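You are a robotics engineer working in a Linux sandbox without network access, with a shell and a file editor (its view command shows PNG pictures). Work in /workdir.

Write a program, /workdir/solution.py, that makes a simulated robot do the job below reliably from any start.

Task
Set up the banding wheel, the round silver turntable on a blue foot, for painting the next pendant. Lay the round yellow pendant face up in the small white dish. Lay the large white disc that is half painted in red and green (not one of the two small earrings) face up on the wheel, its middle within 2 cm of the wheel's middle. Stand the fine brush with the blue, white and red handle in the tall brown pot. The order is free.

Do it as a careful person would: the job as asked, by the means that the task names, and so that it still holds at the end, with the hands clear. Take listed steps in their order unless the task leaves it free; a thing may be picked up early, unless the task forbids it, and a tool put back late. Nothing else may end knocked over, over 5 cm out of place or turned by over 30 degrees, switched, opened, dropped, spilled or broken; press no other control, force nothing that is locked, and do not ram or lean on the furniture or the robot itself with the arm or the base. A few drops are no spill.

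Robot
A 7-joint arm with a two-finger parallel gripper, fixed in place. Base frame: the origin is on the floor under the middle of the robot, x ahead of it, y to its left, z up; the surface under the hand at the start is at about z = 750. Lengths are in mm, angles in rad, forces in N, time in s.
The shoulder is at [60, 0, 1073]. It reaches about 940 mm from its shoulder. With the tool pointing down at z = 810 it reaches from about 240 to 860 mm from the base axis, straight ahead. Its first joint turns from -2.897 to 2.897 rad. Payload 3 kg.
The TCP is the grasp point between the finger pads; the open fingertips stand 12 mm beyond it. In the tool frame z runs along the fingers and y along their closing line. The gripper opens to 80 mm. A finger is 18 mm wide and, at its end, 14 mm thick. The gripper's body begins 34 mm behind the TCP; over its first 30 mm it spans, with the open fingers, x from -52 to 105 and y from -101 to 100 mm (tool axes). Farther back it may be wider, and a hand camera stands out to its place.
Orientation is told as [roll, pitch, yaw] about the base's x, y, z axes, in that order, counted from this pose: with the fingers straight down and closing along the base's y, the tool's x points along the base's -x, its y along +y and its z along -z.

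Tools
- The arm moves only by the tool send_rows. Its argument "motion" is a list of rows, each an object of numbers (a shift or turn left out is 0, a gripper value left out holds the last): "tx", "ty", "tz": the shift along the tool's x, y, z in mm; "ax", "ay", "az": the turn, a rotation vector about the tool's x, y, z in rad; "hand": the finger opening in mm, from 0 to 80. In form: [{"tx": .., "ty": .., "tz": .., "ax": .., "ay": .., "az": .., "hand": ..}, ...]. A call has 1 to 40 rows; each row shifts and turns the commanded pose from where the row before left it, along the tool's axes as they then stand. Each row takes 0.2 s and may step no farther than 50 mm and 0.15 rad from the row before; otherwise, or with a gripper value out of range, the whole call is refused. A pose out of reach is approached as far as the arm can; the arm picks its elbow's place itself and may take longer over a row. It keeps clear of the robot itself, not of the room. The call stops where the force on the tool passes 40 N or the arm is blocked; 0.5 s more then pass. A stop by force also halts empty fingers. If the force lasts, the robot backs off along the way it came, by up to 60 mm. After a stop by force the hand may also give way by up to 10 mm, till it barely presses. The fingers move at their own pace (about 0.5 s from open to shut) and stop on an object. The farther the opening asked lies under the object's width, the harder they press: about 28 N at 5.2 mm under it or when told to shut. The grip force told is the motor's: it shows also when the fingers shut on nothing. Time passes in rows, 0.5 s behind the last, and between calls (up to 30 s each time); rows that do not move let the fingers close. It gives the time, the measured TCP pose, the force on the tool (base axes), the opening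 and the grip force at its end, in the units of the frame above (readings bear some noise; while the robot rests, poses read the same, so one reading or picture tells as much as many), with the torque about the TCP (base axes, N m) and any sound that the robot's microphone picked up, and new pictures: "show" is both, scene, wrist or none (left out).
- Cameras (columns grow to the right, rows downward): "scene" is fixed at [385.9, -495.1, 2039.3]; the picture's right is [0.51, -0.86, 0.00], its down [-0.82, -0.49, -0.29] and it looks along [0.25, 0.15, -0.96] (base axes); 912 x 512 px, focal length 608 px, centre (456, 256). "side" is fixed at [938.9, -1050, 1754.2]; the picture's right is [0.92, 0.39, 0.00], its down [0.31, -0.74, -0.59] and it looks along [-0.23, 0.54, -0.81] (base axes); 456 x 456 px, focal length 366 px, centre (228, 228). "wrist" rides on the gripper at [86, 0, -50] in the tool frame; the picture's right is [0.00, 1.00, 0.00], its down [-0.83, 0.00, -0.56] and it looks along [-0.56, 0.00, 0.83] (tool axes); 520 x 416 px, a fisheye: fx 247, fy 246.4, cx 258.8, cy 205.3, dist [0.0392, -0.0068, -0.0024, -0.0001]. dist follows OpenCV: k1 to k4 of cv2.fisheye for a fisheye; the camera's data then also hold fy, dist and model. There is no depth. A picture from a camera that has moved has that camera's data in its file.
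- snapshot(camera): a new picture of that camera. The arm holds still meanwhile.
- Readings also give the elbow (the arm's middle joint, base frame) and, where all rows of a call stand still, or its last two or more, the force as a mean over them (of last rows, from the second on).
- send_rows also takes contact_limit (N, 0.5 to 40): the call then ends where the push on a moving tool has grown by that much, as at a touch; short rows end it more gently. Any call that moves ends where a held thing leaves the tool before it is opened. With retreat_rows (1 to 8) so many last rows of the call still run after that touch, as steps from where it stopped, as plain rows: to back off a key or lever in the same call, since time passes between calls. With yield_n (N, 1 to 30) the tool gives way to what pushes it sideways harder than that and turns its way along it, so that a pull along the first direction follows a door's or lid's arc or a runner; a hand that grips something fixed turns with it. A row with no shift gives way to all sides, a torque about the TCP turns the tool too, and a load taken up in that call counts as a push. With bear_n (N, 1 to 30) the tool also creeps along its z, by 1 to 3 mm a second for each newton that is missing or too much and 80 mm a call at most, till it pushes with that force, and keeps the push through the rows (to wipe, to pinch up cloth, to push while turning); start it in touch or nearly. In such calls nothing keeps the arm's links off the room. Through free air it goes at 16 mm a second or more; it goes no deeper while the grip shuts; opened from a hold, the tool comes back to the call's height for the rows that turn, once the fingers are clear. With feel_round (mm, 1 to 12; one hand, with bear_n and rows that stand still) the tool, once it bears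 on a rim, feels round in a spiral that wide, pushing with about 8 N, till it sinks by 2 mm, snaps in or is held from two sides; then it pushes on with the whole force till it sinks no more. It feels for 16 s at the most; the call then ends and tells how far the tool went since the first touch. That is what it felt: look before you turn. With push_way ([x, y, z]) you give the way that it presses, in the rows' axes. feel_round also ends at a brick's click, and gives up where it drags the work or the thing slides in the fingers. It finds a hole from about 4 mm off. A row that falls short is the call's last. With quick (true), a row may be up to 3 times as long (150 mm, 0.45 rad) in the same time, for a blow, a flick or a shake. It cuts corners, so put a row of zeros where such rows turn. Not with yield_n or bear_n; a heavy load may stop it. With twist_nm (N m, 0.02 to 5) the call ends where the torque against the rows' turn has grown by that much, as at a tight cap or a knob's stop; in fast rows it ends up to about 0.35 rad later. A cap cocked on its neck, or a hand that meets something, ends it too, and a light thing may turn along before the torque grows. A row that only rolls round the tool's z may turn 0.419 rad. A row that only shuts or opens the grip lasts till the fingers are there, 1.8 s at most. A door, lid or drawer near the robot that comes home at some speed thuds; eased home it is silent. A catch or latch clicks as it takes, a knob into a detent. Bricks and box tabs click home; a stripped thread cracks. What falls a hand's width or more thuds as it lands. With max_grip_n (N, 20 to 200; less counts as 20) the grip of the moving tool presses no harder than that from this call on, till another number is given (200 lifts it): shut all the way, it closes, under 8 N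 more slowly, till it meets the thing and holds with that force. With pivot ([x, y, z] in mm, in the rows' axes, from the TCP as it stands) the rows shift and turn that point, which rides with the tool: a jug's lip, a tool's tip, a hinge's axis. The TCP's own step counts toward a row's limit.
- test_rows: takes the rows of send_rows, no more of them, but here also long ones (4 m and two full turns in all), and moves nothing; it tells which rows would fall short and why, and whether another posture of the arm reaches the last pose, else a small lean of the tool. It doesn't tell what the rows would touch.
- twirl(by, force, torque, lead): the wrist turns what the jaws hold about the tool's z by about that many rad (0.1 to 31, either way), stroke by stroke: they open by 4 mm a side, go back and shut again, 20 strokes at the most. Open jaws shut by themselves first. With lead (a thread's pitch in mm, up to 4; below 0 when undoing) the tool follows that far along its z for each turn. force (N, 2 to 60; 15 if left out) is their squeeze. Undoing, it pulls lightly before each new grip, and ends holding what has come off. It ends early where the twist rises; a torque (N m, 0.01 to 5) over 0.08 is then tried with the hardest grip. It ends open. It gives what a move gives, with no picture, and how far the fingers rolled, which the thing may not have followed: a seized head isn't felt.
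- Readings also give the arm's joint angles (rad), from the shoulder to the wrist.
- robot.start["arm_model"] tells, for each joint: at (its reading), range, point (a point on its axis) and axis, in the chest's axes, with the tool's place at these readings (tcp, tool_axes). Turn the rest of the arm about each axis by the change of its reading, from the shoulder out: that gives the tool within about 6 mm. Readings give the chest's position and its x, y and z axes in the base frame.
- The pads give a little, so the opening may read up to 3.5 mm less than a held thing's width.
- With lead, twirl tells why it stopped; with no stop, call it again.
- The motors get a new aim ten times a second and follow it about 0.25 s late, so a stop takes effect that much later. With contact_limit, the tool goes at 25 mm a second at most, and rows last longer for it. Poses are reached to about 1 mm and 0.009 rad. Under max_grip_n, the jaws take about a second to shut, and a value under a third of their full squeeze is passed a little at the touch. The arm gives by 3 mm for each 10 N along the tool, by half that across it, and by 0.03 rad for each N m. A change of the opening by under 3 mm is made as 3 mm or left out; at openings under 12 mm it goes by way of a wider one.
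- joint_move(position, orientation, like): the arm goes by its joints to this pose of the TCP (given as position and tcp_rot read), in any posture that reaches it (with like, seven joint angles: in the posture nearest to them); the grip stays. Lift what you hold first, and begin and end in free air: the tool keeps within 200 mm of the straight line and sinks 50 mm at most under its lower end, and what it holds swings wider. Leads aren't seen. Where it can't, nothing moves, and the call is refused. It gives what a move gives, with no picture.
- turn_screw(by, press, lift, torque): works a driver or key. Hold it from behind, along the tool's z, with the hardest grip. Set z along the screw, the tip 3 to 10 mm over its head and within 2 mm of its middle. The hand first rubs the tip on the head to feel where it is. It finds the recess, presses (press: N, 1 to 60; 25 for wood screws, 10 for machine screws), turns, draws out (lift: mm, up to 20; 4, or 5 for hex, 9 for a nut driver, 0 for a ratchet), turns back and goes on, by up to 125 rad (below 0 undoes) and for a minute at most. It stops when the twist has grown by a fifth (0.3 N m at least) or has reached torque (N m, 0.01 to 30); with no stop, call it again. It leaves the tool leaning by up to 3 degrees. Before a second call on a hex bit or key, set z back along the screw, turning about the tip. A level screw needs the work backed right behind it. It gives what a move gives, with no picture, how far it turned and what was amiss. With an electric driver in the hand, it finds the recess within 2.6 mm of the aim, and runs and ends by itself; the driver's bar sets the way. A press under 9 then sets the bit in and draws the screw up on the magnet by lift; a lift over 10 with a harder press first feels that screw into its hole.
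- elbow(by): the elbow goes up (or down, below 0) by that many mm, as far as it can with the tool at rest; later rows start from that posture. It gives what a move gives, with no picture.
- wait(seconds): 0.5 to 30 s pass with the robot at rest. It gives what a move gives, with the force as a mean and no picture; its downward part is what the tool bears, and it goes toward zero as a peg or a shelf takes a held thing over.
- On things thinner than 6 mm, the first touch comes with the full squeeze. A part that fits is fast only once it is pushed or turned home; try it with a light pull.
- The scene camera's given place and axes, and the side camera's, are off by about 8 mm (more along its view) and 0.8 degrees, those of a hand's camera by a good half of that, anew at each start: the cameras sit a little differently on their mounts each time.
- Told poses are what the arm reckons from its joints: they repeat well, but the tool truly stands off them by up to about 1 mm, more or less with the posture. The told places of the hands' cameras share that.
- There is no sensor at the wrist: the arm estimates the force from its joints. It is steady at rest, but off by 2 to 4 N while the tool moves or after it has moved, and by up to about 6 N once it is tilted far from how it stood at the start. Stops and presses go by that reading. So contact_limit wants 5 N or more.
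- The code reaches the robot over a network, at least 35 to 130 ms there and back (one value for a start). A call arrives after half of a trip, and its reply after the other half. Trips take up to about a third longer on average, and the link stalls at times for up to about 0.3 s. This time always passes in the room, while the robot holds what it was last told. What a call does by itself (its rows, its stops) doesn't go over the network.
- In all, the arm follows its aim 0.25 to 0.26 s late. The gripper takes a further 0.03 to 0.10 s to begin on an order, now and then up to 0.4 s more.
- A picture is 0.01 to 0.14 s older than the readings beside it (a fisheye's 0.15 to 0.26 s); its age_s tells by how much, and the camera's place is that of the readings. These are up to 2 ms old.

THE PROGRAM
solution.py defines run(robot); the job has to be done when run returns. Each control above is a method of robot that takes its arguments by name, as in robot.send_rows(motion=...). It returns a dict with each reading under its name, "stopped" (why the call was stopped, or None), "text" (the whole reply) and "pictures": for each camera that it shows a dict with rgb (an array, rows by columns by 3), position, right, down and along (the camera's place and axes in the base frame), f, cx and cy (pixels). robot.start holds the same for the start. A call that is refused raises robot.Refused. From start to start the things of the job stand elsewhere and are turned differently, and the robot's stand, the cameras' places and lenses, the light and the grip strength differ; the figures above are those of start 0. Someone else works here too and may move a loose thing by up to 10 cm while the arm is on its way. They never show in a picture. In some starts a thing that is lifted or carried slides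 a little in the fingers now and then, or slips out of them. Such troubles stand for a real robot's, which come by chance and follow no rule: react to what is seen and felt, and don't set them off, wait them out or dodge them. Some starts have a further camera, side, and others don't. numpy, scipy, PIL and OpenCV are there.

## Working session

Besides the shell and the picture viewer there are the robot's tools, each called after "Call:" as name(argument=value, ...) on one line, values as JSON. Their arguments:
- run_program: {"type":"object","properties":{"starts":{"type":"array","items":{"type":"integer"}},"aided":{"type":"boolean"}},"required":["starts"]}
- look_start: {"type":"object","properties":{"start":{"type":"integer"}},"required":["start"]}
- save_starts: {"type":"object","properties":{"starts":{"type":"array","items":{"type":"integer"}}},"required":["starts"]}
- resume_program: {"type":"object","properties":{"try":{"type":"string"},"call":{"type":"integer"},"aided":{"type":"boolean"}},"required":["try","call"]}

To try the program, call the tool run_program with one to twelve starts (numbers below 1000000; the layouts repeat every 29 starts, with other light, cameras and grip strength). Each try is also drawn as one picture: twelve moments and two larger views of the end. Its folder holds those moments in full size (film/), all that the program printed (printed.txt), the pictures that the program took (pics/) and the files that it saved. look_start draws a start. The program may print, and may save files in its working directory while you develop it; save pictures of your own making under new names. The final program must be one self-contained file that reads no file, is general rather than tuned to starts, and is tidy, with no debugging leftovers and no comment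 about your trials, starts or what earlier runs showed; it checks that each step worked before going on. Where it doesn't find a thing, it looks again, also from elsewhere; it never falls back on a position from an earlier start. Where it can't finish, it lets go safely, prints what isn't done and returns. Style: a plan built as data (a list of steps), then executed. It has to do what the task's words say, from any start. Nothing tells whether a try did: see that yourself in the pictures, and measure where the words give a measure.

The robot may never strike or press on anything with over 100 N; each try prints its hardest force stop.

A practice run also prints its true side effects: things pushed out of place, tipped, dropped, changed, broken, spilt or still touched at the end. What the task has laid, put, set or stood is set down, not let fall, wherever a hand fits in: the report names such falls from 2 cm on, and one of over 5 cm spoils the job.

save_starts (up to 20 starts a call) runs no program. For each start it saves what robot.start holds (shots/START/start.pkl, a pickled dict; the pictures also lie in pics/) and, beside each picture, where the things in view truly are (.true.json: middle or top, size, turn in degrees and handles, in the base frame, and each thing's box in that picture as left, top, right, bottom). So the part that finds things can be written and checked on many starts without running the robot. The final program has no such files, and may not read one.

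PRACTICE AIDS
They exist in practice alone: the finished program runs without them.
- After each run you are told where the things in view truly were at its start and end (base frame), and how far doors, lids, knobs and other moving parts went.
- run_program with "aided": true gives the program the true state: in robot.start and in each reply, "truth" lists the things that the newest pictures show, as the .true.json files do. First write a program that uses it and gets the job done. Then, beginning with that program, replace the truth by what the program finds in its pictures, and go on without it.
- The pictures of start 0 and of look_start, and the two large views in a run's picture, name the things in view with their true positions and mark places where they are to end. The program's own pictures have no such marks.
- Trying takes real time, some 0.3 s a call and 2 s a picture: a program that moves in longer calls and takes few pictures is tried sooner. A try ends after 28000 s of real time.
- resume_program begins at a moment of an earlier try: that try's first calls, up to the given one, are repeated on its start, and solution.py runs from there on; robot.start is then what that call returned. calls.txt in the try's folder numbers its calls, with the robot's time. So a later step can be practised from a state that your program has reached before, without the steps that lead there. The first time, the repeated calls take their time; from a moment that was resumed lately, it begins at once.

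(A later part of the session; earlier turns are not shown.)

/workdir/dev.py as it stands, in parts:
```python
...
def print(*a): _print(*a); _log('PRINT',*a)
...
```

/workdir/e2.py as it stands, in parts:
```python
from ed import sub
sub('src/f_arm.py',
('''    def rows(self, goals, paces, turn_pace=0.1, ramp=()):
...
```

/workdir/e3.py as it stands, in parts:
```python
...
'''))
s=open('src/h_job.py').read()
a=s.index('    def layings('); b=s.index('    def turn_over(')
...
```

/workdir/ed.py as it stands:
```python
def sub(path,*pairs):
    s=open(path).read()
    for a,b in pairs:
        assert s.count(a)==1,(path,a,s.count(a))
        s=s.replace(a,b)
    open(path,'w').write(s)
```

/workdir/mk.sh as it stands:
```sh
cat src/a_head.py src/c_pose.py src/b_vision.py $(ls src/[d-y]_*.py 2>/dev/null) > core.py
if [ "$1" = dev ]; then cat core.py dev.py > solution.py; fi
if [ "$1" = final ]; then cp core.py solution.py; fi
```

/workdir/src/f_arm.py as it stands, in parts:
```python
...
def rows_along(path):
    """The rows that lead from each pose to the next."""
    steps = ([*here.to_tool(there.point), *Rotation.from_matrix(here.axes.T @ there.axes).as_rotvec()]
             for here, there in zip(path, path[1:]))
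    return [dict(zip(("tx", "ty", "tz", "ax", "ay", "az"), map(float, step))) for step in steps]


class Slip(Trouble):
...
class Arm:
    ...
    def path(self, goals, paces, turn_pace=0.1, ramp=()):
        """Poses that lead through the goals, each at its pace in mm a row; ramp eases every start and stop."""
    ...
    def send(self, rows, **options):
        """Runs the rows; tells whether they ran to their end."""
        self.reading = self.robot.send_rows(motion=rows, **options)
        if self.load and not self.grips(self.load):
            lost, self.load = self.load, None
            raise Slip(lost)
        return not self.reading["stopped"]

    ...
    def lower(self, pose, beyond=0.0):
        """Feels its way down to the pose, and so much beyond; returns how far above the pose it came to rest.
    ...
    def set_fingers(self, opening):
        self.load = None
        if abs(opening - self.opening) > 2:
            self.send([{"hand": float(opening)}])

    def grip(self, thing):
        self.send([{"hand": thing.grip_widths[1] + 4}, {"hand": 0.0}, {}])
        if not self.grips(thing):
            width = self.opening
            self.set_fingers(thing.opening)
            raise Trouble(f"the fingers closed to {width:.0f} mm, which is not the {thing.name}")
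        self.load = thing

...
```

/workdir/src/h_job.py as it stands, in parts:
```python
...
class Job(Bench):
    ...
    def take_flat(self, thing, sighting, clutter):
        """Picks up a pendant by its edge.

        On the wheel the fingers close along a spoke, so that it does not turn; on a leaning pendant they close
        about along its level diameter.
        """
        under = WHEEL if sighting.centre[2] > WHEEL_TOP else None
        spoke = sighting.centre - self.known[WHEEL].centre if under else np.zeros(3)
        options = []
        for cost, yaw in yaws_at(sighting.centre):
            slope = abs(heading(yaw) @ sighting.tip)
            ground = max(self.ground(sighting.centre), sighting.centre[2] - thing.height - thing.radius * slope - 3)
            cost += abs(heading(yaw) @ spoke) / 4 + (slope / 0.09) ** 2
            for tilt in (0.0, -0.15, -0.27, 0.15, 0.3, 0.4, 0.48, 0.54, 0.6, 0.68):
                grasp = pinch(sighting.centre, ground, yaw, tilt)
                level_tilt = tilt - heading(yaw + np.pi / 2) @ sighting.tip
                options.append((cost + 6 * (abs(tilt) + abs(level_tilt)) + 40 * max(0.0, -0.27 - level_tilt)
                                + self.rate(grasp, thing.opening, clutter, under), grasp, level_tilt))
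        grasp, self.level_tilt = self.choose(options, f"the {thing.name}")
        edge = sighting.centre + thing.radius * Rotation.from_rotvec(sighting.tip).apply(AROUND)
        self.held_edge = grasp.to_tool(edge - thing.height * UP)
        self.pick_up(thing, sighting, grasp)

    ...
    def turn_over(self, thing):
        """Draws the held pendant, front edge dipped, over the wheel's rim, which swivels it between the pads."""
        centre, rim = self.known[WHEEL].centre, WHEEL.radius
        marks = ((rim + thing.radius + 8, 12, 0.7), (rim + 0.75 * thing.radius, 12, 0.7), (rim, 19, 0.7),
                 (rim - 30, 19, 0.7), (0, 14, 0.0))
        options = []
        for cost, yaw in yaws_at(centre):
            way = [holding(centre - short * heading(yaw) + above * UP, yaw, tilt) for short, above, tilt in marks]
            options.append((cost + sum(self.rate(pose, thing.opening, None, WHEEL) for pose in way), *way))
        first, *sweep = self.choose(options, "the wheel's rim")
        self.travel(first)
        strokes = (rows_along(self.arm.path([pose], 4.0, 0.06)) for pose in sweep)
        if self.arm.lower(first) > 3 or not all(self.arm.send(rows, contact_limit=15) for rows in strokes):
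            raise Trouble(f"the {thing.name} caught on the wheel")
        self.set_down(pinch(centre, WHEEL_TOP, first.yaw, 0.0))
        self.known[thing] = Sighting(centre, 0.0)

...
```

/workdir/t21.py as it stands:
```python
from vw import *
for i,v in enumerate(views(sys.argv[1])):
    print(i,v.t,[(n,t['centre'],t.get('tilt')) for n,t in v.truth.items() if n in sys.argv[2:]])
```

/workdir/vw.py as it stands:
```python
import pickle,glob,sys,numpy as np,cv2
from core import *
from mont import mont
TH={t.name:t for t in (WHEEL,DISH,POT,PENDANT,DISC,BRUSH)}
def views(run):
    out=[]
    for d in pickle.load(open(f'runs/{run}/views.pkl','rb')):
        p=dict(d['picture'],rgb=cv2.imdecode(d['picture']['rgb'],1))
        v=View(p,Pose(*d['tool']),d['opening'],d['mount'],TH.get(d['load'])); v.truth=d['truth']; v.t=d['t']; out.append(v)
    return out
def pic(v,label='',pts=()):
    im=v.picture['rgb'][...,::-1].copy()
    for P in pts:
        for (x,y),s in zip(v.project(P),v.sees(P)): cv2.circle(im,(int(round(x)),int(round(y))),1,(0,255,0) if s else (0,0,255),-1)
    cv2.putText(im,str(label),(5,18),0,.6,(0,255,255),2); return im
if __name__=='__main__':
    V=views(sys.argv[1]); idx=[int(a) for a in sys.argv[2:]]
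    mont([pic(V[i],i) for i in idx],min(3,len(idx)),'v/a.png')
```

```bash
cd /workdir; awk '/test release/{f=1} f' runs/051_start141/log.txt | grep -v "^LOOK" | cut -c1-165 | head -64; python3 t21.py 051_start141 'yellow pendant' | awk 'NR>6' | cut -c1-90 | uniq -f2 | head
```

```text
PRINT test release yellow pendant 7
  t 43.9 1  [366.5 555.8 825.9] [-26.   0.] w 79.8 0.2 F [0.2, 0.2, -1.1]   q3 0.255
PRINT Again (lay the yellow pendant in the dish): the yellow pendant left the fingers
  t 46.5 10  [366.6 555.2 877.2] [-26.   0.] w 79.8 0.0 F [0.5, 0.7, -0.9]   q3 0.281
  t 48.2 6  [355.3 536.1 895.1] [-0. -0.] w 79.8 0.0 F [0.1, -1.5, 0.3]   q3 0.372
 spot yellow pendant (array([380.6, 516.7, 753. ]), 0.98, 'BACK', '')
 spot yellow pendant (array([380.5, 516.7, 753. ]), 0.98, 'BACK', '')
  t 54.6 13  [369.5 498.5 895.6] [-74.   0.] w 79.8 0.0 F [1.6, -0.4, -0.7]   q3 0.155
 spot yellow pendant None
  t 61.9 24  [370.6 499.3 895. ] [80.  0.] w 79.8 0.0 F [0.3, -1.3, -0.2]   q3 0.593
 spot yellow pendant (array([379.2, 516.8, 753. ]), 0.99, 'BACK', '')
CHOOSE the yellow pendant cost 11.2 rank 0 [379. 517. 765.] [-103.   28.] stretch 521 
  t 70.6 28  [378.6 516.5 880.6] [-103.   28.] w 79.8 0.1 F [-0.5, -1.5, 0.4]   q3 0.293
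  t 71.5 1  [378.7 516.5 880.5] [-103.   28.] w 73.8 0.0 F [-0.5, -1.6, 0.2]   q3 0.293
  t 75.5 17 guard [379.7 517.6 799.4] [-103.   28.] w 73.8 0.1 F [2.2, -0.8, 0.6]   q3 0.302
 spot yellow pendant None
PRINT Again (lay the yellow pendant in the dish): the yellow pendant does not show where it was
  t 79.8 10  [379.9 517.4 880.4] [-103.   28.] w 73.8 0.0 F [1.3, -1.0, -0.8]   q3 0.291
  t 80.8 1  [379.9 517.4 880.4] [-103.   28.] w 79.8 0.0 F [1.3, -1.0, -0.8]   q3 0.291
  t 84.7 17  [368.9 499.6 895. ] [ 0. -0.] w 79.8 0.0 F [-0.3, -0.3, -1.7]   q3 0.356
 spot yellow pendant (array([380.5, 517. , 753. ]), 0.99, 'BACK', '')
 spot yellow pendant (array([380.5, 517. , 753. ]), 0.99, 'BACK', '')
  t 91.2 13  [369.4 499.2 895.2] [-74.   0.] w 79.8 0.1 F [-0.3, 0.3, -1.4]   q3 0.155
 spot yellow pendant None
  t 98.5 24  [369.6 499.3 895.4] [80.  0.] w 79.8 0.1 F [0.6, -0.9, -1.6]   q3 0.562
 spot yellow pendant (array([379.3, 516.9, 753. ]), 0.98, 'BACK', '')
CHOOSE the yellow pendant cost 17.8 rank 0 [379. 520. 764.] [ 51. -15.] stretch 505 
  t 103.0 7  [379.1 520.1 878.8] [ 51. -15.] w 79.8 0.1 F [0.9, -3.2, 0.0]   q3 0.59
  t 104.0 1  [379.1 520.2 878.9] [ 51. -15.] w 73.8 0.1 F [0.7, -3.1, 0.0]   q3 0.59
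  t 107.7 16 guard [379.5 520.3 799.3] [ 51. -15.] w 73.8 0.1 F [0.6, 0.6, -0.9]   q3 0.482
 spot yellow pendant None
  t 112.7 13 guard [378.8 520.3 764.5] [ 52. -16.] w 73.7 0.0 F [2.1, -0.6, 0.5] stopped in row 13: touch   q3 0.447
  t 114.3 3  [378.5 520.2 764.8] [ 52. -16.] w 54.9 25.4 F [1.4, -0.2, -0.1]   q3 0.438
CHOOSE the wheel's rim cost 24.3 rank 0 [382. 537. 824.] [59. 40.] stretch 627 
  t 118.5 18  [381.8 536.6 823.5] [59. 40.] w 54.9 24.6 F [-0.3, -0.3, -1.3]   q3 0.155
  t 119.2 1 guard [382.  537.4 823.3] [59. 40.] w 54.9 25.0 F [0.0, 0.0, -1.2]   q3 0.155
  t 120.6 4 guard [375.1 549.7 823.6] [58. 40.] w 54.9 25.2 F [0.4, -1.4, -2.3]   q3 0.161
  t 122.3 6 guard [365.3 568.1 830.7] [56. 40.] w 54.9 25.1 F [1.3, -2.2, -1.8]   q3 0.166
  t 124.5 8 guard [350.  595.3 831.4] [54. 40.] w 54.9 25.1 F [0.5, -0.7, -2.5]   q3 0.169
  t 125.7 12 guard [344.1 605.  830.3] [53. 28.] w 2.6 24.8 F [1.0, 0.3, -0.7] stopped in row 4: the held thing left the tool; the commande  q3 0.232
PRINT Again (lay the yellow pendant in the dish): the yellow pendant left the fingers
  t 128.2 10  [344.5 605.8 880.3] [53. 28.] w 2.6 25.0 F [-1.4, -0.2, -2.4]   q3 0.246
  t 129.4 1  [344.5 605.8 880.3] [53. 28.] w 80.0 0.0 F [-1.4, -0.2, -2.3]   q3 0.246
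  t 132.1 11  [334.4 585.  894.8] [-0. -0.] w 80.0 0.0 F [-0.5, -0.1, -1.6]   q3 0.251
 spot yellow pendant None
  t 137.6 7  [507.8 590.4 895.5] [0. 0.] w 80.0 0.0 F [-1.9, -1.4, -0.1]   q3 0.166
 spot yellow pendant None
  t 143.7 16  [ 389.   131.1 1110.2] [-22.   0.] w 80.0 0.1 F [1.1, -0.2, -1.7]   q3 -0.07
  t 148.2 16  [513.2 596.  893.2] [0. 0.] w 80.0 0.0 F [1.5, -0.6, -0.7]   q3 0.164
 spot yellow pendant None
  t 157.4 31  [ 401.5 -534.1  953.5] [-0. -0.] w 80.0 0.0 F [-0.1, -0.3, -0.5]   q3 -0.661
 spot yellow pendant None
  t 161.7 9  [ 572.7 -376.2  950.8] [ 0. -0.] w 80.0 0.1 F [-0.9, -2.5, -1.3]   q3 -0.538
 spot yellow pendant None
  t 165.9 9  [ 673.9 -167.9  950.4] [-0.  0.] w 80.0 0.0 F [-0.9, -1.7, -1.5]   q3 -0.375
 spot yellow pendant None
  t 170.0 9  [692.9  63.3 949. ] [-0.  0.] w 80.0 0.1 F [0.0, -1.9, -1.6]   q3 -0.251
 spot yellow pendant None
  t 174.5 9  [627.3 286.5 950.3] [0. 0.] w 80.0 0.0 F [1.2, -2.8, -0.5]   q3 -0.073
 spot yellow pendant None
  t 179.3 9  [488.1 471.2 949.7] [-0. -0.] w 80.0 0.0 F [1.5, -1.8, 0.3]   q3 0.049
 spot yellow pendant None
  t 183.9 9  [289.7 592.5 950.9] [-0. -0.] w 80.0 0.0 F [1.6, -0.8, -0.1]   q3 0.223
 spot yellow pendant None
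6 34.8 [('yellow pendant', [310.0, 665.0, 805.0], 0)]
7 48.9 [('yellow pendant', [380.0, 517.0, 754.0], 174)]
15 132.9 [('yellow pendant', [355.0, 586.0, 832.0], 90)]
```

```bash
cd /workdir; awk '/test release half/{f=1} f' runs/051_start142/log.txt | grep -v "^LOOK" | cut -c1-165 | head -52; python3 t21.py 051_start142 'half-painted pendant' | awk 'NR>20' | cut -c1-90 | uniq -f2 | head
```

```text
PRINT test release half-painted disc 6
  t 187.7 1  [722.7 129.1 827.2] [15.  0.] w 80.0 0.0 F [1.9, -0.6, 0.0]   q3 0.103
PRINT Again (lay the half-painted disc on the wheel): the half-painted disc left the fingers
  t 190.4 10  [722.9 129.1 877. ] [15.  0.] w 80.0 0.1 F [1.5, -0.6, -1.6]   q3 0.112
  t 192.1 5  [701.6 124.4 895.7] [ 0. -0.] w 80.0 0.1 F [1.8, -1.5, -0.5]   q3 0.072
 spot half-painted disc (array([725.3,  80.4, 753. ]), 0.99, 'BACK', '')
 spot half-painted disc (array([725.3,  80.4, 753. ]), 0.99, 'BACK', '')
  t 199.1 13  [703.8  78.  894.1] [-75.   0.] w 80.0 0.1 F [2.2, 1.1, -1.6]   q3 -0.178
 spot half-painted disc (array([725.5,  80.9, 753. ]), 0.99, 'BACK', '')
  t 206.7 24  [704.5  77.3 894.4] [80.  0.] w 80.0 0.0 F [2.5, 0.2, -1.2]   q3 0.288
 spot half-painted disc (array([725.4,  80.5, 753. ]), 0.99, 'BACK', '')
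CHOOSE the half-painted disc cost 10.7 rank 0 [726.  82. 765.] [-103.   23.] stretch 581 
  t 215.9 28  [725.8  82.3 880.4] [-103.   23.] w 80.0 0.0 F [-2.8, 1.3, -2.2]   q3 -0.068
  t 219.9 17 guard [725.5  83.2 799.2] [-103.   23.] w 80.0 0.0 F [0.1, 1.1, -0.7]   q3 -0.03
 spot half-painted disc (array([725.9,  80.4, 753. ]), 0.99, 'BACK', '')
  t 225.3 13 guard [725.8  82.1 765. ] [-103.   23.] w 80.0 0.2 F [0.8, 1.7, -0.7] stopped in row 13: touch   q3 -0.017
  t 226.9 3  [725.8  82.  765.1] [-103.   23.] w 64.5 37.7 F [1.5, 1.8, -0.7]   q3 -0.019
CHOOSE the wheel's rim cost 24.3 rank 0 [707. 103. 824.] [69. 40.] stretch 635 
  t 235.8 40  [623.6  87.9 818.6] [47. 38.] w 64.5 37.8 F [2.3, -0.6, 1.8]   q3 0.099
  t 238.6 11  [706.8 103.4 837.7] [68. 40.] w 64.5 38.2 F [2.9, -0.6, -0.6]   q3 0.086
  t 239.9 3 guard [706.2 103.  824.6] [68. 40.] w 64.5 38.3 F [0.5, 0.8, -0.4]   q3 0.084
  t 241.5 5 guard [710.9 116.  823.6] [68. 40.] w 64.5 37.9 F [1.6, -3.8, 0.5]   q3 0.087
  t 243.7 8 guard [715.3 143.4 830.5] [65. 40.] w 64.5 38.0 F [0.9, -3.6, -1.4]   q3 0.096
  t 244.6 8 guard [717.  152.2 830.8] [65. 40.] w 0.0 22.7 F [0.9, -1.0, -1.8] stopped in row 3: the held thing left the tool; the commande  q3 0.099
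PRINT Again (lay the half-painted disc on the wheel): the half-painted disc left the fingers
  t 247.3 10  [716.8 152.2 880. ] [65. 40.] w 0.0 28.9 F [4.4, -1.1, -2.5]   q3 0.103
  t 248.5 1  [716.8 152.1 880. ] [65. 40.] w 80.0 0.1 F [4.4, -1.2, -2.5]   q3 0.103
  t 251.8 13  [695.  147.7 894.9] [-0.  0.] w 80.0 0.0 F [2.5, 1.7, -0.2]   q3 0.131
 spot half-painted disc (array([701.4, 101. , 753. ]), 0.99, 'BACK', '')
 spot half-painted disc (array([701.4, 101. , 753. ]), 0.99, 'BACK', '')
  t 258.8 13  [680.9  97.5 895.6] [-75.   0.] w 80.0 0.1 F [2.4, 1.2, 0.0]   q3 -0.119
 spot half-painted disc (array([701.6, 101.9, 753. ]), 0.99, 'BACK', '')
  t 266.3 24  [680.6  97.5 895.6] [80.  0.] w 80.0 0.1 F [1.6, -0.6, -1.2]   q3 0.332
 spot half-painted disc (array([701.7, 101.2, 753. ]), 0.99, 'BACK', '')
CHOOSE the half-painted disc cost 7.5 rank 0 [704. 103. 764.] [ 34. -15.] stretch 537 
  t 271.6 9  [704.7 104.  878.8] [ 34. -16.] w 80.0 0.1 F [2.4, 0.6, -1.0]   q3 0.283
  t 275.4 16 guard [703.8 102.7 798.2] [ 34. -16.] w 80.0 0.0 F [0.8, -0.1, -1.2]   q3 0.255
 spot half-painted disc (array([701.9, 102.1, 753. ]), 0.99, 'BACK', '')
  t 280.8 13 guard [703.2 102.8 764.3] [ 34. -15.] w 80.0 0.1 F [0.4, 0.3, -0.7] stopped in row 13: touch   q3 0.236
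  t 282.0 3  [703.  102.9 764.3] [ 34. -15.] w 64.6 37.6 F [1.9, 0.7, -0.8]   q3 0.236
CHOOSE the wheel's rim cost 24.3 rank 0 [733. 128. 824.] [77. 40.] stretch 645 
  t 286.8 20  [733.8 128.  827.5] [77. 40.] w 64.6 37.6 F [1.3, -0.8, -0.5]   q3 -0.038
  t 287.7 1 guard [731.8 127.2 823. ] [77. 40.] w 64.6 37.5 F [0.0, -0.9, -0.5]   q3 -0.038
  t 289.3 5 guard [734.  143.9 824.3] [76. 40.] w 64.6 38.3 F [1.9, -0.1, -2.3]   q3 -0.035
  t 291.3 7 guard [733.7 168.  830.7] [74. 40.] w 64.6 38.0 F [1.2, -3.4, -1.2]   q3 -0.023
  t 293.6 8 guard [735.9 198.7 831.6] [72. 40.] w 64.6 37.8 F [1.9, -3.5, -2.1]   q3 -0.014
  t 296.6 12 guard [735.7 238.3 828.5] [69. -0.] w 64.5 36.9 F [2.2, 0.6, -0.4]   q3 0.274
  t 299.2 9 guard [736.5 236.5 816.5] [69. -0.] w 64.5 37.6 F [3.7, -0.1, -0.2] stopped in row 9: touch a  q3 0.269
  t 300.3 1  [736.5 236.6 816.5] [69. -0.] w 80.0 0.2 F [4.2, -0.2, -1.1]   q3 0.269
  t 302.9 10  [736.4 236.  876.9] [69. -0.] w 80.0 0.0 F [1.9, 1.0, -2.1]   q3 0.291
  t 305.9 12  [733.  236.4 903.8] [0. 0.] w 80.0 0.1 F [0.6, 1.1, -2.4]   q3 0.087
 spot half-painted disc (array([735.8, 229.3, 807. ]), 0.97, '', '')
20 164.9 [('half-painted pendant', [710.0, -314.0, 751.0], 0)]
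22 192.9 [('half-painted pendant', [726.0, 81.0, 751.0], 180)]
26 252.6 [('half-painted pendant', [702.0, 102.0, 751.0], 180)]
30 306.8 [('half-painted pendant', [736.0, 230.0, 805.0], 0)]
```

```bash
cd /workdir; for s in 142 144 147 149 150; do echo == $s; grep -A9 "CHOOSE the white dish" runs/051_start$s/log.txt | grep -v "^LOOK" | cut -c1-130 | head -8; grep -c "wheel's rim" runs/051_start$s/log.txt; done; python3 t21.py 051_start150 'mixing dish' | cut -c1-90 | uniq -f2 | head -5
```

```text
== 142
CHOOSE the white dish cost 0.7 rank 0 [ 784. -192.  788.] [-17.   0.] stretch 666 
  t 137.1 30  [ 784.5 -192.3  806. ] [-17.   0.] w 54.6 37.2 F [2.3, -0.3, -0.2]   q3 -0.098
 spot white dish (array([ 784.8, -190.9,  776. ]), 0.5, '', '')
 rim_is_there 1.0
  t 140.9 14 guard [ 784.4 -192.3  788. ] [-17.  -0.] w 54.6 37.9 F [1.1, 0.9, 1.7] stopped in row 11: touch   q3 -0.098
 rim_is_there 1.0
  t 143.2 1  [ 784.4 -192.4  788.1] [-17.  -0.] w 61.6 0.0 F [1.7, 0.7, 0.9]   q3 -0.098
  t 145.8 10  [ 784.6 -192.6  876.7] [-17.  -0.] w 61.6 0.1 F [2.9, 0.0, -0.8]   q3 -0.108
3
== 144
CHOOSE the white dish cost 0.3 rank 0 [707. -48. 788.] [-17.   0.] stretch 566 
  t 119.5 28  [707.2 -47.2 806.7] [-17.   0.] w 54.4 44.7 F [-0.2, 1.6, 0.5]   q3 0.084
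 spot white dish (array([708.2, -46.6, 776. ]), 0.54, '', '')
 rim_is_there 1.0
  t 123.2 14 guard [707.8 -48.  788. ] [-17.   0.] w 54.4 45.8 F [-0.3, -0.6, 1.1] stopped in row 11: touch   q3 0.073
 rim_is_there 1.0
  t 125.0 1  [707.  -47.4 788. ] [-17.   0.] w 62.5 0.1 F [-0.9, 0.2, 0.5]   q3 0.075
  t 127.6 10  [706.7 -47.2 876.8] [-17.   0.] w 62.5 0.1 F [-0.3, 0.6, 0.0]   q3 0.084
2
== 147
CHOOSE the white dish cost 0.1 rank 0 [573. 478. 788.] [-0.  0.] stretch 618 
  t 205.2 28  [573.2 477.9 806.3] [0. 0.] w 54.7 25.6 F [-1.4, 1.2, 1.7]   q3 0.117
 spot white dish (array([572.3, 479.8, 776. ]), 0.53, '', '')
 rim_is_there 1.0
  t 209.2 14 guard [573.  478.3 787.6] [0. 0.] w 54.7 24.7 F [-1.2, 0.9, 2.7] stopped in row 12: touch   q3 0.113
 rim_is_there 1.0
  t 211.0 1  [573.1 478.3 787.6] [0. 0.] w 61.7 0.6 F [-0.7, 0.6, 2.0]   q3 0.113
  t 213.6 10  [572.4 478.2 876.5] [0. 0.] w 61.7 0.0 F [1.8, 0.6, -0.8]   q3 0.133
3
== 149
CHOOSE the white dish cost 0.0 rank 0 [596. 481. 788.] [52.  0.] stretch 637 
  t 181.3 27  [596.1 481.5 807.7] [51. -0.] w 54.7 22.7 F [-1.6, -0.5, -1.2]   q3 0.408
 spot white dish (array([595.5, 480.5, 776. ]), 0.54, '', '')
 rim_is_there 1.0
  t 184.6 14 guard [596.5 481.3 787.9] [52.  0.] w 54.7 23.4 F [-1.7, -0.9, 3.6] stopped in row 9: touch a  q3 0.398
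 spot white dish (array([595.4, 480.1, 776. ]), 0.39, '', '')
 rim_is_there 1.0
  t 186.4 1  [596.1 481.3 788. ] [52.  0.] w 61.6 0.1 F [-1.1, -0.4, 2.2]   q3 0.398
3
== 150
CHOOSE the white dish cost 0.1 rank 0 [575. 505. 788.] [9. 0.] stretch 638 
  t 175.3 27  [574.5 505.6 807.1] [ 8. -0.] w 54.7 32.8 F [-0.2, -0.6, -0.8]   q3 0.11
 spot white dish (array([572.6, 505.9, 776. ]), 0.53, '', '')
 rim_is_there 1.0
  t 179.5 14 guard [575.2 504.8 787.1] [ 9. -0.] w 54.7 32.6 F [-0.9, 0.4, 1.2] stopped in row 12: touch   q3 0.106
 rim_is_there 1.0
  t 181.7 1  [575.3 504.8 787.4] [9. 0.] w 61.5 0.1 F [-1.4, 1.0, 0.5]   q3 0.11
  t 184.3 10  [575.5 504.8 876.7] [9. 0.] w 61.5 0.1 F [-0.4, 0.2, -1.9]   q3 0.127
3
0 4.3 [('mixing dish', [574.0, 506.0, 763.0], 0)]
21 187.8 [('mixing dish', [571.0, 509.0, 763.0], 0)]
```

```bash
cd /workdir; cat > t30.py <<'E'
import glob,re,sys
for f in sorted(glob.glob(f'runs/{sys.argv[1]}*/log.txt')):
    L=open(f).read().split('\n')
    for i,l in enumerate(L):
        if "wheel's rim" in l and 'CHOOSE' in l:
            pick=[x for x in L[:i] if x.startswith('CHOOSE')][-1]; seen=[x for x in L[:L.index(pick)] if x.startswith(' spot') and 'None' not in x][-1]
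            F=[];res=''
            for x in L[i+1:i+40]:
                m=re.search(r'guard.*w (\S+) (\S+) F \[(.*?), (.*?), (.*?)\]',x)
                if m: F.append(f"{(float(m[3])**2+float(m[4])**2)**.5:.0f}"); g=m[2]
                if x.startswith('PRINT') or (x.startswith(' spot') and ('pend' in x or 'disc' in x)): res=x[-75:];break
            print(f[9:-8],seen[6:12],'BACK' if 'BACK' in seen else seen[-26:],re.search(r'\] (\[.*?\])',pick)[1],'grip',g,F,res)
E
python3 t30.py 051
```

```text
start141 yellow BACK [ 51. -15.] grip 24.8 ['0', '1', '3', '1', '1'] n (lay the yellow pendant in the dish): the yellow pendant left the fingers
start142 yellow ay([ 0.96, -0.96,  0.  ])) [34.  0.] grip 38.3 ['3', '3', '3', '4', '2', '3', '3']  spot yellow pendant (array([730.8, 216.6, 807. ]), 0.99, '', '')
start142 half-p BACK [-103.   23.] grip 22.7 ['1', '4', '4', '1'] the half-painted disc on the wheel): the half-painted disc left the fingers
start142 half-p BACK [ 34. -15.] grip 37.6 ['1', '2', '4', '4', '2', '4']  spot half-painted disc (array([735.8, 229.3, 807. ]), 0.97, '', '')
start144 yellow ay([ 1.26, -0.25,  0.  ])) [61.  9.] grip 44.7 ['2', '2', '1', '1', '1', '1', '0', '0']  spot yellow pendant (array([634.8, 266.1, 807. ]), 0.99, '', '')
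start144 half-p BACK [ 43. -15.] grip 44.8 ['2', '3', '2', '4', '1', '1']  spot half-painted disc (array([626.6, 251.5, 807. ]), 0.95, '', '')
start147 yellow BACK [-103.   23.] grip 24.5 ['1', '2', '2', '0', '1', '3']  spot yellow pendant (array([294. , 667.9, 807. ]), 0.99, 'BACK', '')
start147 yellow BACK [-26.   0.] grip 25.4 ['2', '3', '4', '1', '1', '3']  spot yellow pendant (array([299.4, 661.4, 807. ]), 0.99, '', '')
start147 half-p ay([-0.82,  0.5 ,  0.  ])) [17.  9.] grip 24.6 ['1', '2', '2', '1', '1', '1']  spot half-painted disc (array([292.1, 670. , 807. ]), 0.99, '', '')
start149 yellow BACK [-77.  28.] grip 23.1 ['2', '3', '3', '2', '1', '2']  spot yellow pendant (array([327.8, 635.4, 807. ]), 0.98, 'BACK', '')
start149 yellow BACK [-26.   0.] grip 22.5 ['4', '2', '4', '1', '1', '2']  spot yellow pendant (array([332.2, 628.9, 807. ]), 0.99, '', '')
start149 half-p array([1.4 , 0.14, 0.  ])) [35.  9.] grip 22.8 ['2', '3', '3', '2', '1', '1']  spot half-painted disc (array([328.3, 636.8, 807. ]), 0.97, '', '')
start150 yellow BACK [ 51. -15.] grip 33.0 ['2', '2', '2', '1', '2', '1']  spot yellow pendant (array([303.7, 659.8, 807. ]), 0.99, '', '')
start150 half-p BACK [-77.  23.] grip 32.2 ['2', '2', '2', '1', '0', '1']  spot half-painted disc (array([292.4, 670. , 807. ]), 0.99, 'BACK', '')
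start150 half-p BACK [-26.   0.] grip 33.0 ['2', '1', '3', '2', '1', '1']  spot half-painted disc (array([297.4, 664.2, 807. ]), 0.92, '', '')
```

```bash
cd /workdir; cat > e4.py <<'E'
from ed import sub
sub('src/f_arm.py',
('''{"hand": 0.0}, {}])''','''{"hand": 0.0}, {}], max_grip_n=200)'''),
('''            lost, self.load = self.load, None
            raise Slip(lost)
''','''            lost = self.load
            self.set_fingers(min(self.opening + 10, 80))
            raise Slip(lost)
'''))
sub('src/h_job.py',
('''        strokes = (rows_along(self.arm.path([pose], 4.0, 0.06)) for pose in sweep)
        if self.arm.lower(first) > 3 or not all(self.arm.send(rows, contact_limit=15) for rows in strokes):
''','''        strokes = (self.arm.send(rows_along(self.arm.path([pose], 4.0, 0.06)), contact_limit=15, max_grip_n=20)
                   for pose in sweep)
        if self.arm.lower(first) > 3 or not all(strokes):
'''),
('''                options.append((cost + 6 * (abs(tilt) + abs(level_tilt)) + 40 * max(0.0, -0.27 - level_tilt)
''','''                awkward = max(0.0, -0.27 - level_tilt, 0.0 if sighting.face_up else tilt)
                options.append((cost + 6 * (abs(tilt) + abs(level_tilt)) + 40 * awkward
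'''))
E
python3 e4.py; sh mk.sh dev
```

```text
(no output)
```

Call:
run_program(starts=[106,120,127,130,133,137,139,140,145], aided=true)

```text
start 106: the program ran to its end; ended at 378 s after 171 calls; force stops 0; side effects: none; picture: runs/052_start106/film.png
truly, at the start (base frame, mm): yellow pendant middle [382.0, 561.0, 805.0], turned -89.0 degrees; mixing dish middle [490.0, 511.0, 763.0], turned -136.0 degrees; half-painted pendant middle [643.0, 394.0, 751.0], turned -30.0 degrees; banding wheel top top [367.0, 594.0, 804.0], turned -45.0 degrees; fine paint brush middle [853.0, 118.0, 753.0], turned 162.0 degrees; brush pot middle [671.0, 157.0, 797.0], turned 38.0 degrees; bangle stand middle [1317.0, 200.0, 865.0], turned -45.0 degrees
truly, at the end (base frame, mm): yellow pendant middle [490.0, 511.0, 755.0], turned 26.0 degrees; mixing dish middle [490.0, 512.0, 763.0], turned -136.0 degrees; half-painted pendant middle [366.0, 602.0, 805.0], turned -1.0 degrees; banding wheel top top [367.0, 595.0, 804.0], turned -42.0 degrees; fine paint brush middle [671.0, 179.0, 835.0], turned 98.0 degrees; brush pot middle [671.0, 157.0, 797.0], turned 38.0 degrees; bangle stand middle [1317.0, 200.0, 865.0], turned -45.0 degrees
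truly, parts that move: banding wheel turns from 0 (shut) to 360 (open) degrees: -0 at the start, -4.7 to 15.3 on the way, 3.1 at the end
Again (lay the yellow pendant in the dish): the yellow pendant left the fingers
Again (lay the half-painted disc on the wheel): the half-painted disc left the fingers
Again (lay the half-painted disc on the wheel): the half-painted disc left the fingers
Again (stand the fine brush in the pot): the fine brush does not show where it was

start 120: the program ran to its end; ended at 255 s after 120 calls; force stops 0; side effects: none; picture: runs/052_start120/film.png
truly, at the start (base frame, mm): yellow pendant middle [346.0, 643.0, 805.0], turned -101.0 degrees; mixing dish middle [597.0, 482.0, 763.0], turned -175.0 degrees; half-painted pendant middle [764.0, 72.0, 751.0], turned -129.0 degrees; banding wheel top top [332.0, 629.0, 804.0], turned -45.0 degrees; fine paint brush middle [818.0, 153.0, 753.0], turned 162.0 degrees; brush pot middle [580.0, 296.0, 797.0], turned -64.0 degrees; bangle stand middle [1322.0, 239.0, 865.0], turned -44.0 degrees; banding wheel middle [332.0, 629.0, 798.0], turned to 0.0 degrees (shut 0.0, open 360.0); flat paint brush middle [438.0, 417.0, 754.0], turned -53.0 degrees; resin brush middle [462.0, 441.0, 753.0], turned -49.0 degrees; banding wheel base middle [332.0, 629.0, 768.0], turned -45.0 degrees; pencil middle [219.0, 601.0, 754.0], turned -41.0 degrees; square pendant blank middle [523.0, 608.0, 752.0], turned -39.0 degrees
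truly, at the end (base frame, mm): yellow pendant middle [597.0, 482.0, 755.0], turned -108.0 degrees; mixing dish middle [597.0, 482.0, 763.0], turned -175.0 degrees; half-painted pendant middle [333.0, 632.0, 805.0], turned -125.0 degrees; banding wheel top top [332.0, 629.0, 804.0], turned -44.0 degrees; fine paint brush middle [567.0, 314.0, 835.0], turned 115.0 degrees; brush pot middle [580.0, 296.0, 797.0], turned -64.0 degrees; bangle stand middle [1322.0, 239.0, 865.0], turned -44.0 degrees; banding wheel middle [332.0, 629.0, 798.0], turned to 1.0 degrees (shut 0.0, open 360.0); flat paint brush middle [438.0, 417.0, 754.0], turned -53.0 degrees; resin brush middle [462.0, 441.0, 753.0], turned -49.0 degrees; banding wheel base middle [332.0, 629.0, 768.0], turned -45.0 degrees; pencil middle [219.0, 601.0, 754.0], turned -41.0 degrees; square pendant blank middle [523.0, 608.0, 752.0], turned -39.0 degrees
truly, parts that move: banding wheel turns from 0 (shut) to 360 (open) degrees: 0 at the start, 0 to 1 on the way, 1 at the end
Again (lay the half-painted disc on the wheel): the half-painted disc left the fingers
Again (lay the half-painted disc on the wheel): the half-painted disc left the fingers

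start 127: the program ran to its end; ended at 269 s after 128 calls; force stops 0; side effects: none; picture: runs/052_start127/film.png
truly, at the start (base frame, mm): yellow pendant middle [614.0, 185.0, 805.0], turned -16.0 degrees; mixing dish middle [657.0, -236.0, 763.0], turned -20.0 degrees; half-painted pendant middle [511.0, -230.0, 751.0], turned -100.0 degrees; banding wheel top top [630.0, 210.0, 804.0], turned -90.0 degrees; fine paint brush middle [636.0, -470.0, 753.0], turned 117.0 degrees; brush pot middle [523.0, -346.0, 797.0], turned 81.0 degrees; bangle stand middle [1022.0, -740.0, 865.0], turned -90.0 degrees; flat paint brush middle [555.0, -15.0, 754.0], turned -98.0 degrees; banding wheel middle [630.0, 210.0, 798.0], turned to -0.0 degrees (shut 0.0, open 360.0); resin brush middle [588.0, -15.0, 753.0], turned -94.0 degrees
truly, at the end (base frame, mm): yellow pendant middle [657.0, -236.0, 755.0], turned -12.0 degrees; mixing dish middle [657.0, -236.0, 763.0], turned -21.0 degrees; half-painted pendant middle [631.0, 210.0, 805.0], turned -106.0 degrees; banding wheel top top [630.0, 210.0, 804.0], turned -93.0 degrees; fine paint brush middle [536.0, -328.0, 834.0], turned 51.0 degrees; brush pot middle [523.0, -346.0, 797.0], turned 81.0 degrees; bangle stand middle [1022.0, -740.0, 865.0], turned -90.0 degrees; flat paint brush middle [555.0, -15.0, 754.0], turned -98.0 degrees; banding wheel middle [630.0, 210.0, 798.0], turned to -3.0 degrees (shut 0.0, open 360.0); resin brush middle [588.0, -15.0, 753.0], turned -94.0 degrees
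truly, parts that move: banding wheel turns from 0 (shut) to 360 (open) degrees: -0 at the start, -3 to 0.6 on the way, -3 at the end
Again (lay the half-painted disc on the wheel): the half-painted disc left the fingers

start 130: the program ran to its end; ended at 315 s after 144 calls; force stops 0; side effects: none; picture: runs/052_start130/film.png
truly, at the start (base frame, mm): yellow pendant middle [345.0, 612.0, 805.0], turned 37.0 degrees; mixing dish middle [633.0, 438.0, 763.0], turned -6.0 degrees; half-painted pendant middle [779.0, 58.0, 751.0], turned 43.0 degrees; banding wheel top top [332.0, 629.0, 804.0], turned -45.0 degrees; fine paint brush middle [817.0, 153.0, 753.0], turned 162.0 degrees; brush pot middle [575.0, 317.0, 797.0], turned -33.0 degrees; bangle stand middle [1282.0, 236.0, 865.0], turned -45.0 degrees; pencil middle [219.0, 601.0, 754.0], turned -41.0 degrees; banding wheel middle [332.0, 629.0, 798.0], turned to -0.0 degrees (shut 0.0, open 360.0)
truly, at the end (base frame, mm): yellow pendant middle [633.0, 438.0, 755.0], turned -10.0 degrees; mixing dish middle [633.0, 438.0, 763.0], turned -6.0 degrees; half-painted pendant middle [331.0, 630.0, 805.0], turned 45.0 degrees; banding wheel top top [332.0, 629.0, 804.0], turned -44.0 degrees; fine paint brush middle [564.0, 336.0, 834.0], turned 122.0 degrees; brush pot middle [575.0, 317.0, 797.0], turned -33.0 degrees; bangle stand middle [1282.0, 236.0, 865.0], turned -45.0 degrees; pencil middle [219.0, 601.0, 754.0], turned -41.0 degrees; banding wheel middle [332.0, 629.0, 798.0], turned to 0.5 degrees (shut 0.0, open 360.0)
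truly, parts that move: banding wheel turns from 0 (shut) to 360 (open) degrees: -0 at the start, -0 to 0.5 on the way, 0.5 at the end
Again (lay the yellow pendant in the dish): the yellow pendant does not show where it was
Again (lay the yellow pendant in the dish): the yellow pendant left the fingers
Again (stand the fine brush in the pot): the fine brush left the fingers
Again (stand the fine brush in the pot): the fine brush left the fingers

start 133: the program ran to its end; ended at 237 s after 111 calls; force stops 0; side effects: none; picture: runs/052_start133/film.png
truly, at the start (base frame, mm): yellow pendant middle [332.0, 595.0, 805.0], turned -62.0 degrees; mixing dish middle [575.0, 432.0, 763.0], turned 140.0 degrees; half-painted pendant middle [899.0, 236.0, 751.0], turned 40.0 degrees; banding wheel top top [368.0, 594.0, 804.0], turned -45.0 degrees; fine paint brush middle [853.0, 117.0, 753.0], turned 162.0 degrees; brush pot middle [619.0, 287.0, 797.0], turned -160.0 degrees; bangle stand middle [1317.0, 200.0, 865.0], turned -45.0 degrees
truly, at the end (base frame, mm): yellow pendant middle [575.0, 433.0, 755.0], turned -39.0 degrees; mixing dish middle [575.0, 432.0, 763.0], turned 140.0 degrees; half-painted pendant middle [367.0, 592.0, 805.0], turned 40.0 degrees; banding wheel top top [368.0, 594.0, 804.0], turned -49.0 degrees; fine paint brush middle [606.0, 305.0, 835.0], turned 117.0 degrees; brush pot middle [619.0, 287.0, 797.0], turned -160.0 degrees; bangle stand middle [1317.0, 200.0, 865.0], turned -45.0 degrees
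truly, parts that move: banding wheel turns from 0 (shut) to 360 (open) degrees: -0 at the start, -4.1 to -0 on the way, -4.1 at the end
Again (lay the yellow pendant in the dish): the yellow pendant does not show where it was
Again (lay the half-painted disc on the wheel): the half-painted disc left the fingers

start 137: the program ran to its end; ended at 226 s after 100 calls; force stops 0; side effects: none; picture: runs/052_start137/film.png
truly, at the start (base frame, mm): yellow pendant middle [358.0, 650.0, 805.0], turned 171.0 degrees; mixing dish middle [667.0, 407.0, 763.0], turned -27.0 degrees; half-painted pendant middle [634.0, 181.0, 751.0], turned -158.0 degrees; banding wheel top top [332.0, 629.0, 804.0], turned -45.0 degrees; fine paint brush middle [817.0, 153.0, 753.0], turned 162.0 degrees; brush pot middle [738.0, 323.0, 797.0], turned -128.0 degrees; bangle stand middle [1326.0, 244.0, 865.0], turned -38.0 degrees
truly, at the end (base frame, mm): yellow pendant middle [667.0, 407.0, 755.0], turned 3.0 degrees; mixing dish middle [667.0, 407.0, 763.0], turned -27.0 degrees; half-painted pendant middle [333.0, 629.0, 805.0], turned -152.0 degrees; banding wheel top top [332.0, 629.0, 804.0], turned -45.0 degrees; fine paint brush middle [733.0, 344.0, 835.0], turned 112.0 degrees; brush pot middle [738.0, 323.0, 797.0], turned -128.0 degrees; bangle stand middle [1326.0, 244.0, 865.0], turned -38.0 degrees
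truly, parts that move: banding wheel turns from 0 (shut) to 360 (open) degrees: 0 at the start, 0 to 0.8 on the way, 0.4 at the end
Again (stand the fine brush in the pot): the fine brush does not show where it was

start 139: the program ran to its end; ended at 478 s after 182 calls; force stops 0; side effects: none; picture: runs/052_start139/film.png
truly, at the start (base frame, mm): yellow pendant middle [596.0, 186.0, 805.0], turned 81.0 degrees; mixing dish middle [715.0, -220.0, 763.0], turned 72.0 degrees; half-painted pendant middle [514.0, -529.0, 751.0], turned 153.0 degrees; banding wheel top top [630.0, 210.0, 804.0], turned -90.0 degrees; fine paint brush middle [636.0, -470.0, 753.0], turned 117.0 degrees; brush pot middle [589.0, -219.0, 797.0], turned 40.0 degrees; bangle stand middle [1030.0, -772.0, 865.0], turned 95.0 degrees
truly, at the end (base frame, mm): yellow pendant middle [688.0, -168.0, 766.0], turned 55.0 degrees; mixing dish middle [715.0, -220.0, 763.0], turned 72.0 degrees; half-painted pendant middle [630.0, 212.0, 805.0], turned 148.0 degrees; banding wheel top top [630.0, 210.0, 804.0], turned -89.0 degrees; fine paint brush middle [595.0, -197.0, 835.0], turned 64.0 degrees; brush pot middle [589.0, -219.0, 797.0], turned 40.0 degrees; bangle stand middle [1030.0, -772.0, 865.0], turned 95.0 degrees
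truly, parts that move: banding wheel turns from 0 (shut) to 360 (open) degrees: -0 at the start, -0 to 0.9 on the way, 0.9 at the end
Again (lay the yellow pendant in the dish): the yellow pendant does not show where it was
Again (lay the yellow pendant in the dish): the yellow pendant left the fingers
Again (lay the yellow pendant in the dish): the hand cannot get at the yellow pendant
Again (lay the yellow pendant in the dish): the hand cannot get at the yellow pendant
Again (lay the yellow pendant in the dish): the hand cannot get at the yellow pendant
Again (lay the yellow pendant in the dish): the hand cannot get at the yellow pendant
Again (lay the yellow pendant in the dish): the hand cannot get at the yellow pendant
Again (lay the yellow pendant in the dish): the hand cannot get at the yellow pendant
Again (lay the yellow pendant in the dish): the hand cannot get at the yellow pendant
Again (lay the yellow pendant in the dish): the hand cannot get at the yellow pendant
Again (lay the yellow pendant in the dish): the hand cannot get at the yellow pendant
Again (lay the yellow pendant in the dish): the hand cannot get at the yellow pendant
Again (lay the half-painted disc on the wheel): the half-painted disc left the fingers
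Again (lay the half-painted disc on the wheel): the half-painted disc left the fingers
Not done: lay the yellow pendant in the dish

start 140: the program ran to its end; ended at 318 s after 133 calls; force stops 0; side effects: none; picture: runs/052_start140/film.png
truly, at the start (base frame, mm): yellow pendant middle [407.0, 661.0, 805.0], turned 117.0 degrees; mixing dish middle [681.0, 490.0, 763.0], turned 41.0 degrees; half-painted pendant middle [742.0, 228.0, 751.0], turned -56.0 degrees; banding wheel top top [403.0, 629.0, 804.0], turned -45.0 degrees; fine paint brush middle [888.0, 153.0, 753.0], turned 162.0 degrees; brush pot middle [750.0, 377.0, 797.0], turned -14.0 degrees; bangle stand middle [1402.0, 214.0, 865.0], turned -57.0 degrees; flat paint brush middle [509.0, 417.0, 754.0], turned -53.0 degrees
truly, at the end (base frame, mm): yellow pendant middle [682.0, 495.0, 755.0], turned 111.0 degrees; mixing dish middle [682.0, 495.0, 763.0], turned 41.0 degrees; half-painted pendant middle [403.0, 628.0, 805.0], turned -56.0 degrees; banding wheel top top [403.0, 629.0, 804.0], turned -45.0 degrees; fine paint brush middle [741.0, 397.0, 834.0], turned 110.0 degrees; brush pot middle [750.0, 377.0, 797.0], turned -14.0 degrees; bangle stand middle [1402.0, 214.0, 865.0], turned -57.0 degrees; flat paint brush middle [509.0, 417.0, 754.0], turned -53.0 degrees
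truly, parts that move: banding wheel turns from 0 (shut) to 360 (open) degrees: 0 at the start, -1.7 to 0.1 on the way, -0.2 at the end
Again (stand the fine brush in the pot): the fine brush left the fingers

start 145: the program ran to its end; ended at 291 s after 132 calls; force stops 0; side effects: none; picture: runs/052_start145/film.png
truly, at the start (base frame, mm): yellow pendant middle [655.0, 236.0, 805.0], turned 12.0 degrees; mixing dish middle [701.0, -107.0, 763.0], turned 32.0 degrees; half-painted pendant middle [532.0, -430.0, 751.0], turned 31.0 degrees; banding wheel top top [630.0, 210.0, 804.0], turned -90.0 degrees; fine paint brush middle [636.0, -470.0, 753.0], turned 117.0 degrees; brush pot middle [608.0, -334.0, 797.0], turned 69.0 degrees; bangle stand middle [1023.0, -740.0, 865.0], turned -90.0 degrees; flat paint brush middle [555.0, -15.0, 754.0], turned -98.0 degrees; resin brush middle [588.0, -15.0, 753.0], turned -94.0 degrees; banding wheel middle [630.0, 210.0, 798.0], turned to 0.0 degrees (shut 0.0, open 360.0); square pendant blank middle [750.0, 60.0, 752.0], turned -84.0 degrees
truly, at the end (base frame, mm): yellow pendant middle [701.0, -107.0, 755.0], turned 9.0 degrees; mixing dish middle [701.0, -107.0, 763.0], turned 31.0 degrees; half-painted pendant middle [631.0, 210.0, 805.0], turned 35.0 degrees; banding wheel top top [630.0, 210.0, 804.0], turned -93.0 degrees; fine paint brush middle [625.0, -319.0, 835.0], turned 50.0 degrees; brush pot middle [608.0, -334.0, 797.0], turned 69.0 degrees; bangle stand middle [1023.0, -740.0, 865.0], turned -90.0 degrees; flat paint brush middle [555.0, -15.0, 754.0], turned -98.0 degrees; resin brush middle [588.0, -15.0, 753.0], turned -94.0 degrees; banding wheel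 middle [630.0, 210.0, 798.0], turned to -3.4 degrees (shut 0.0, open 360.0); square pendant blank middle [750.0, 60.0, 752.0], turned -84.0 degrees
truly, parts that move: banding wheel turns from 0 (shut) to 360 (open) degrees: 0 at the start, -3.5 to 0 on the way, -3.4 at the end
Again (lay the yellow pendant in the dish): the yellow pendant does not show where it was
Again (lay the half-painted disc on the wheel): the half-painted disc left the fingers
```

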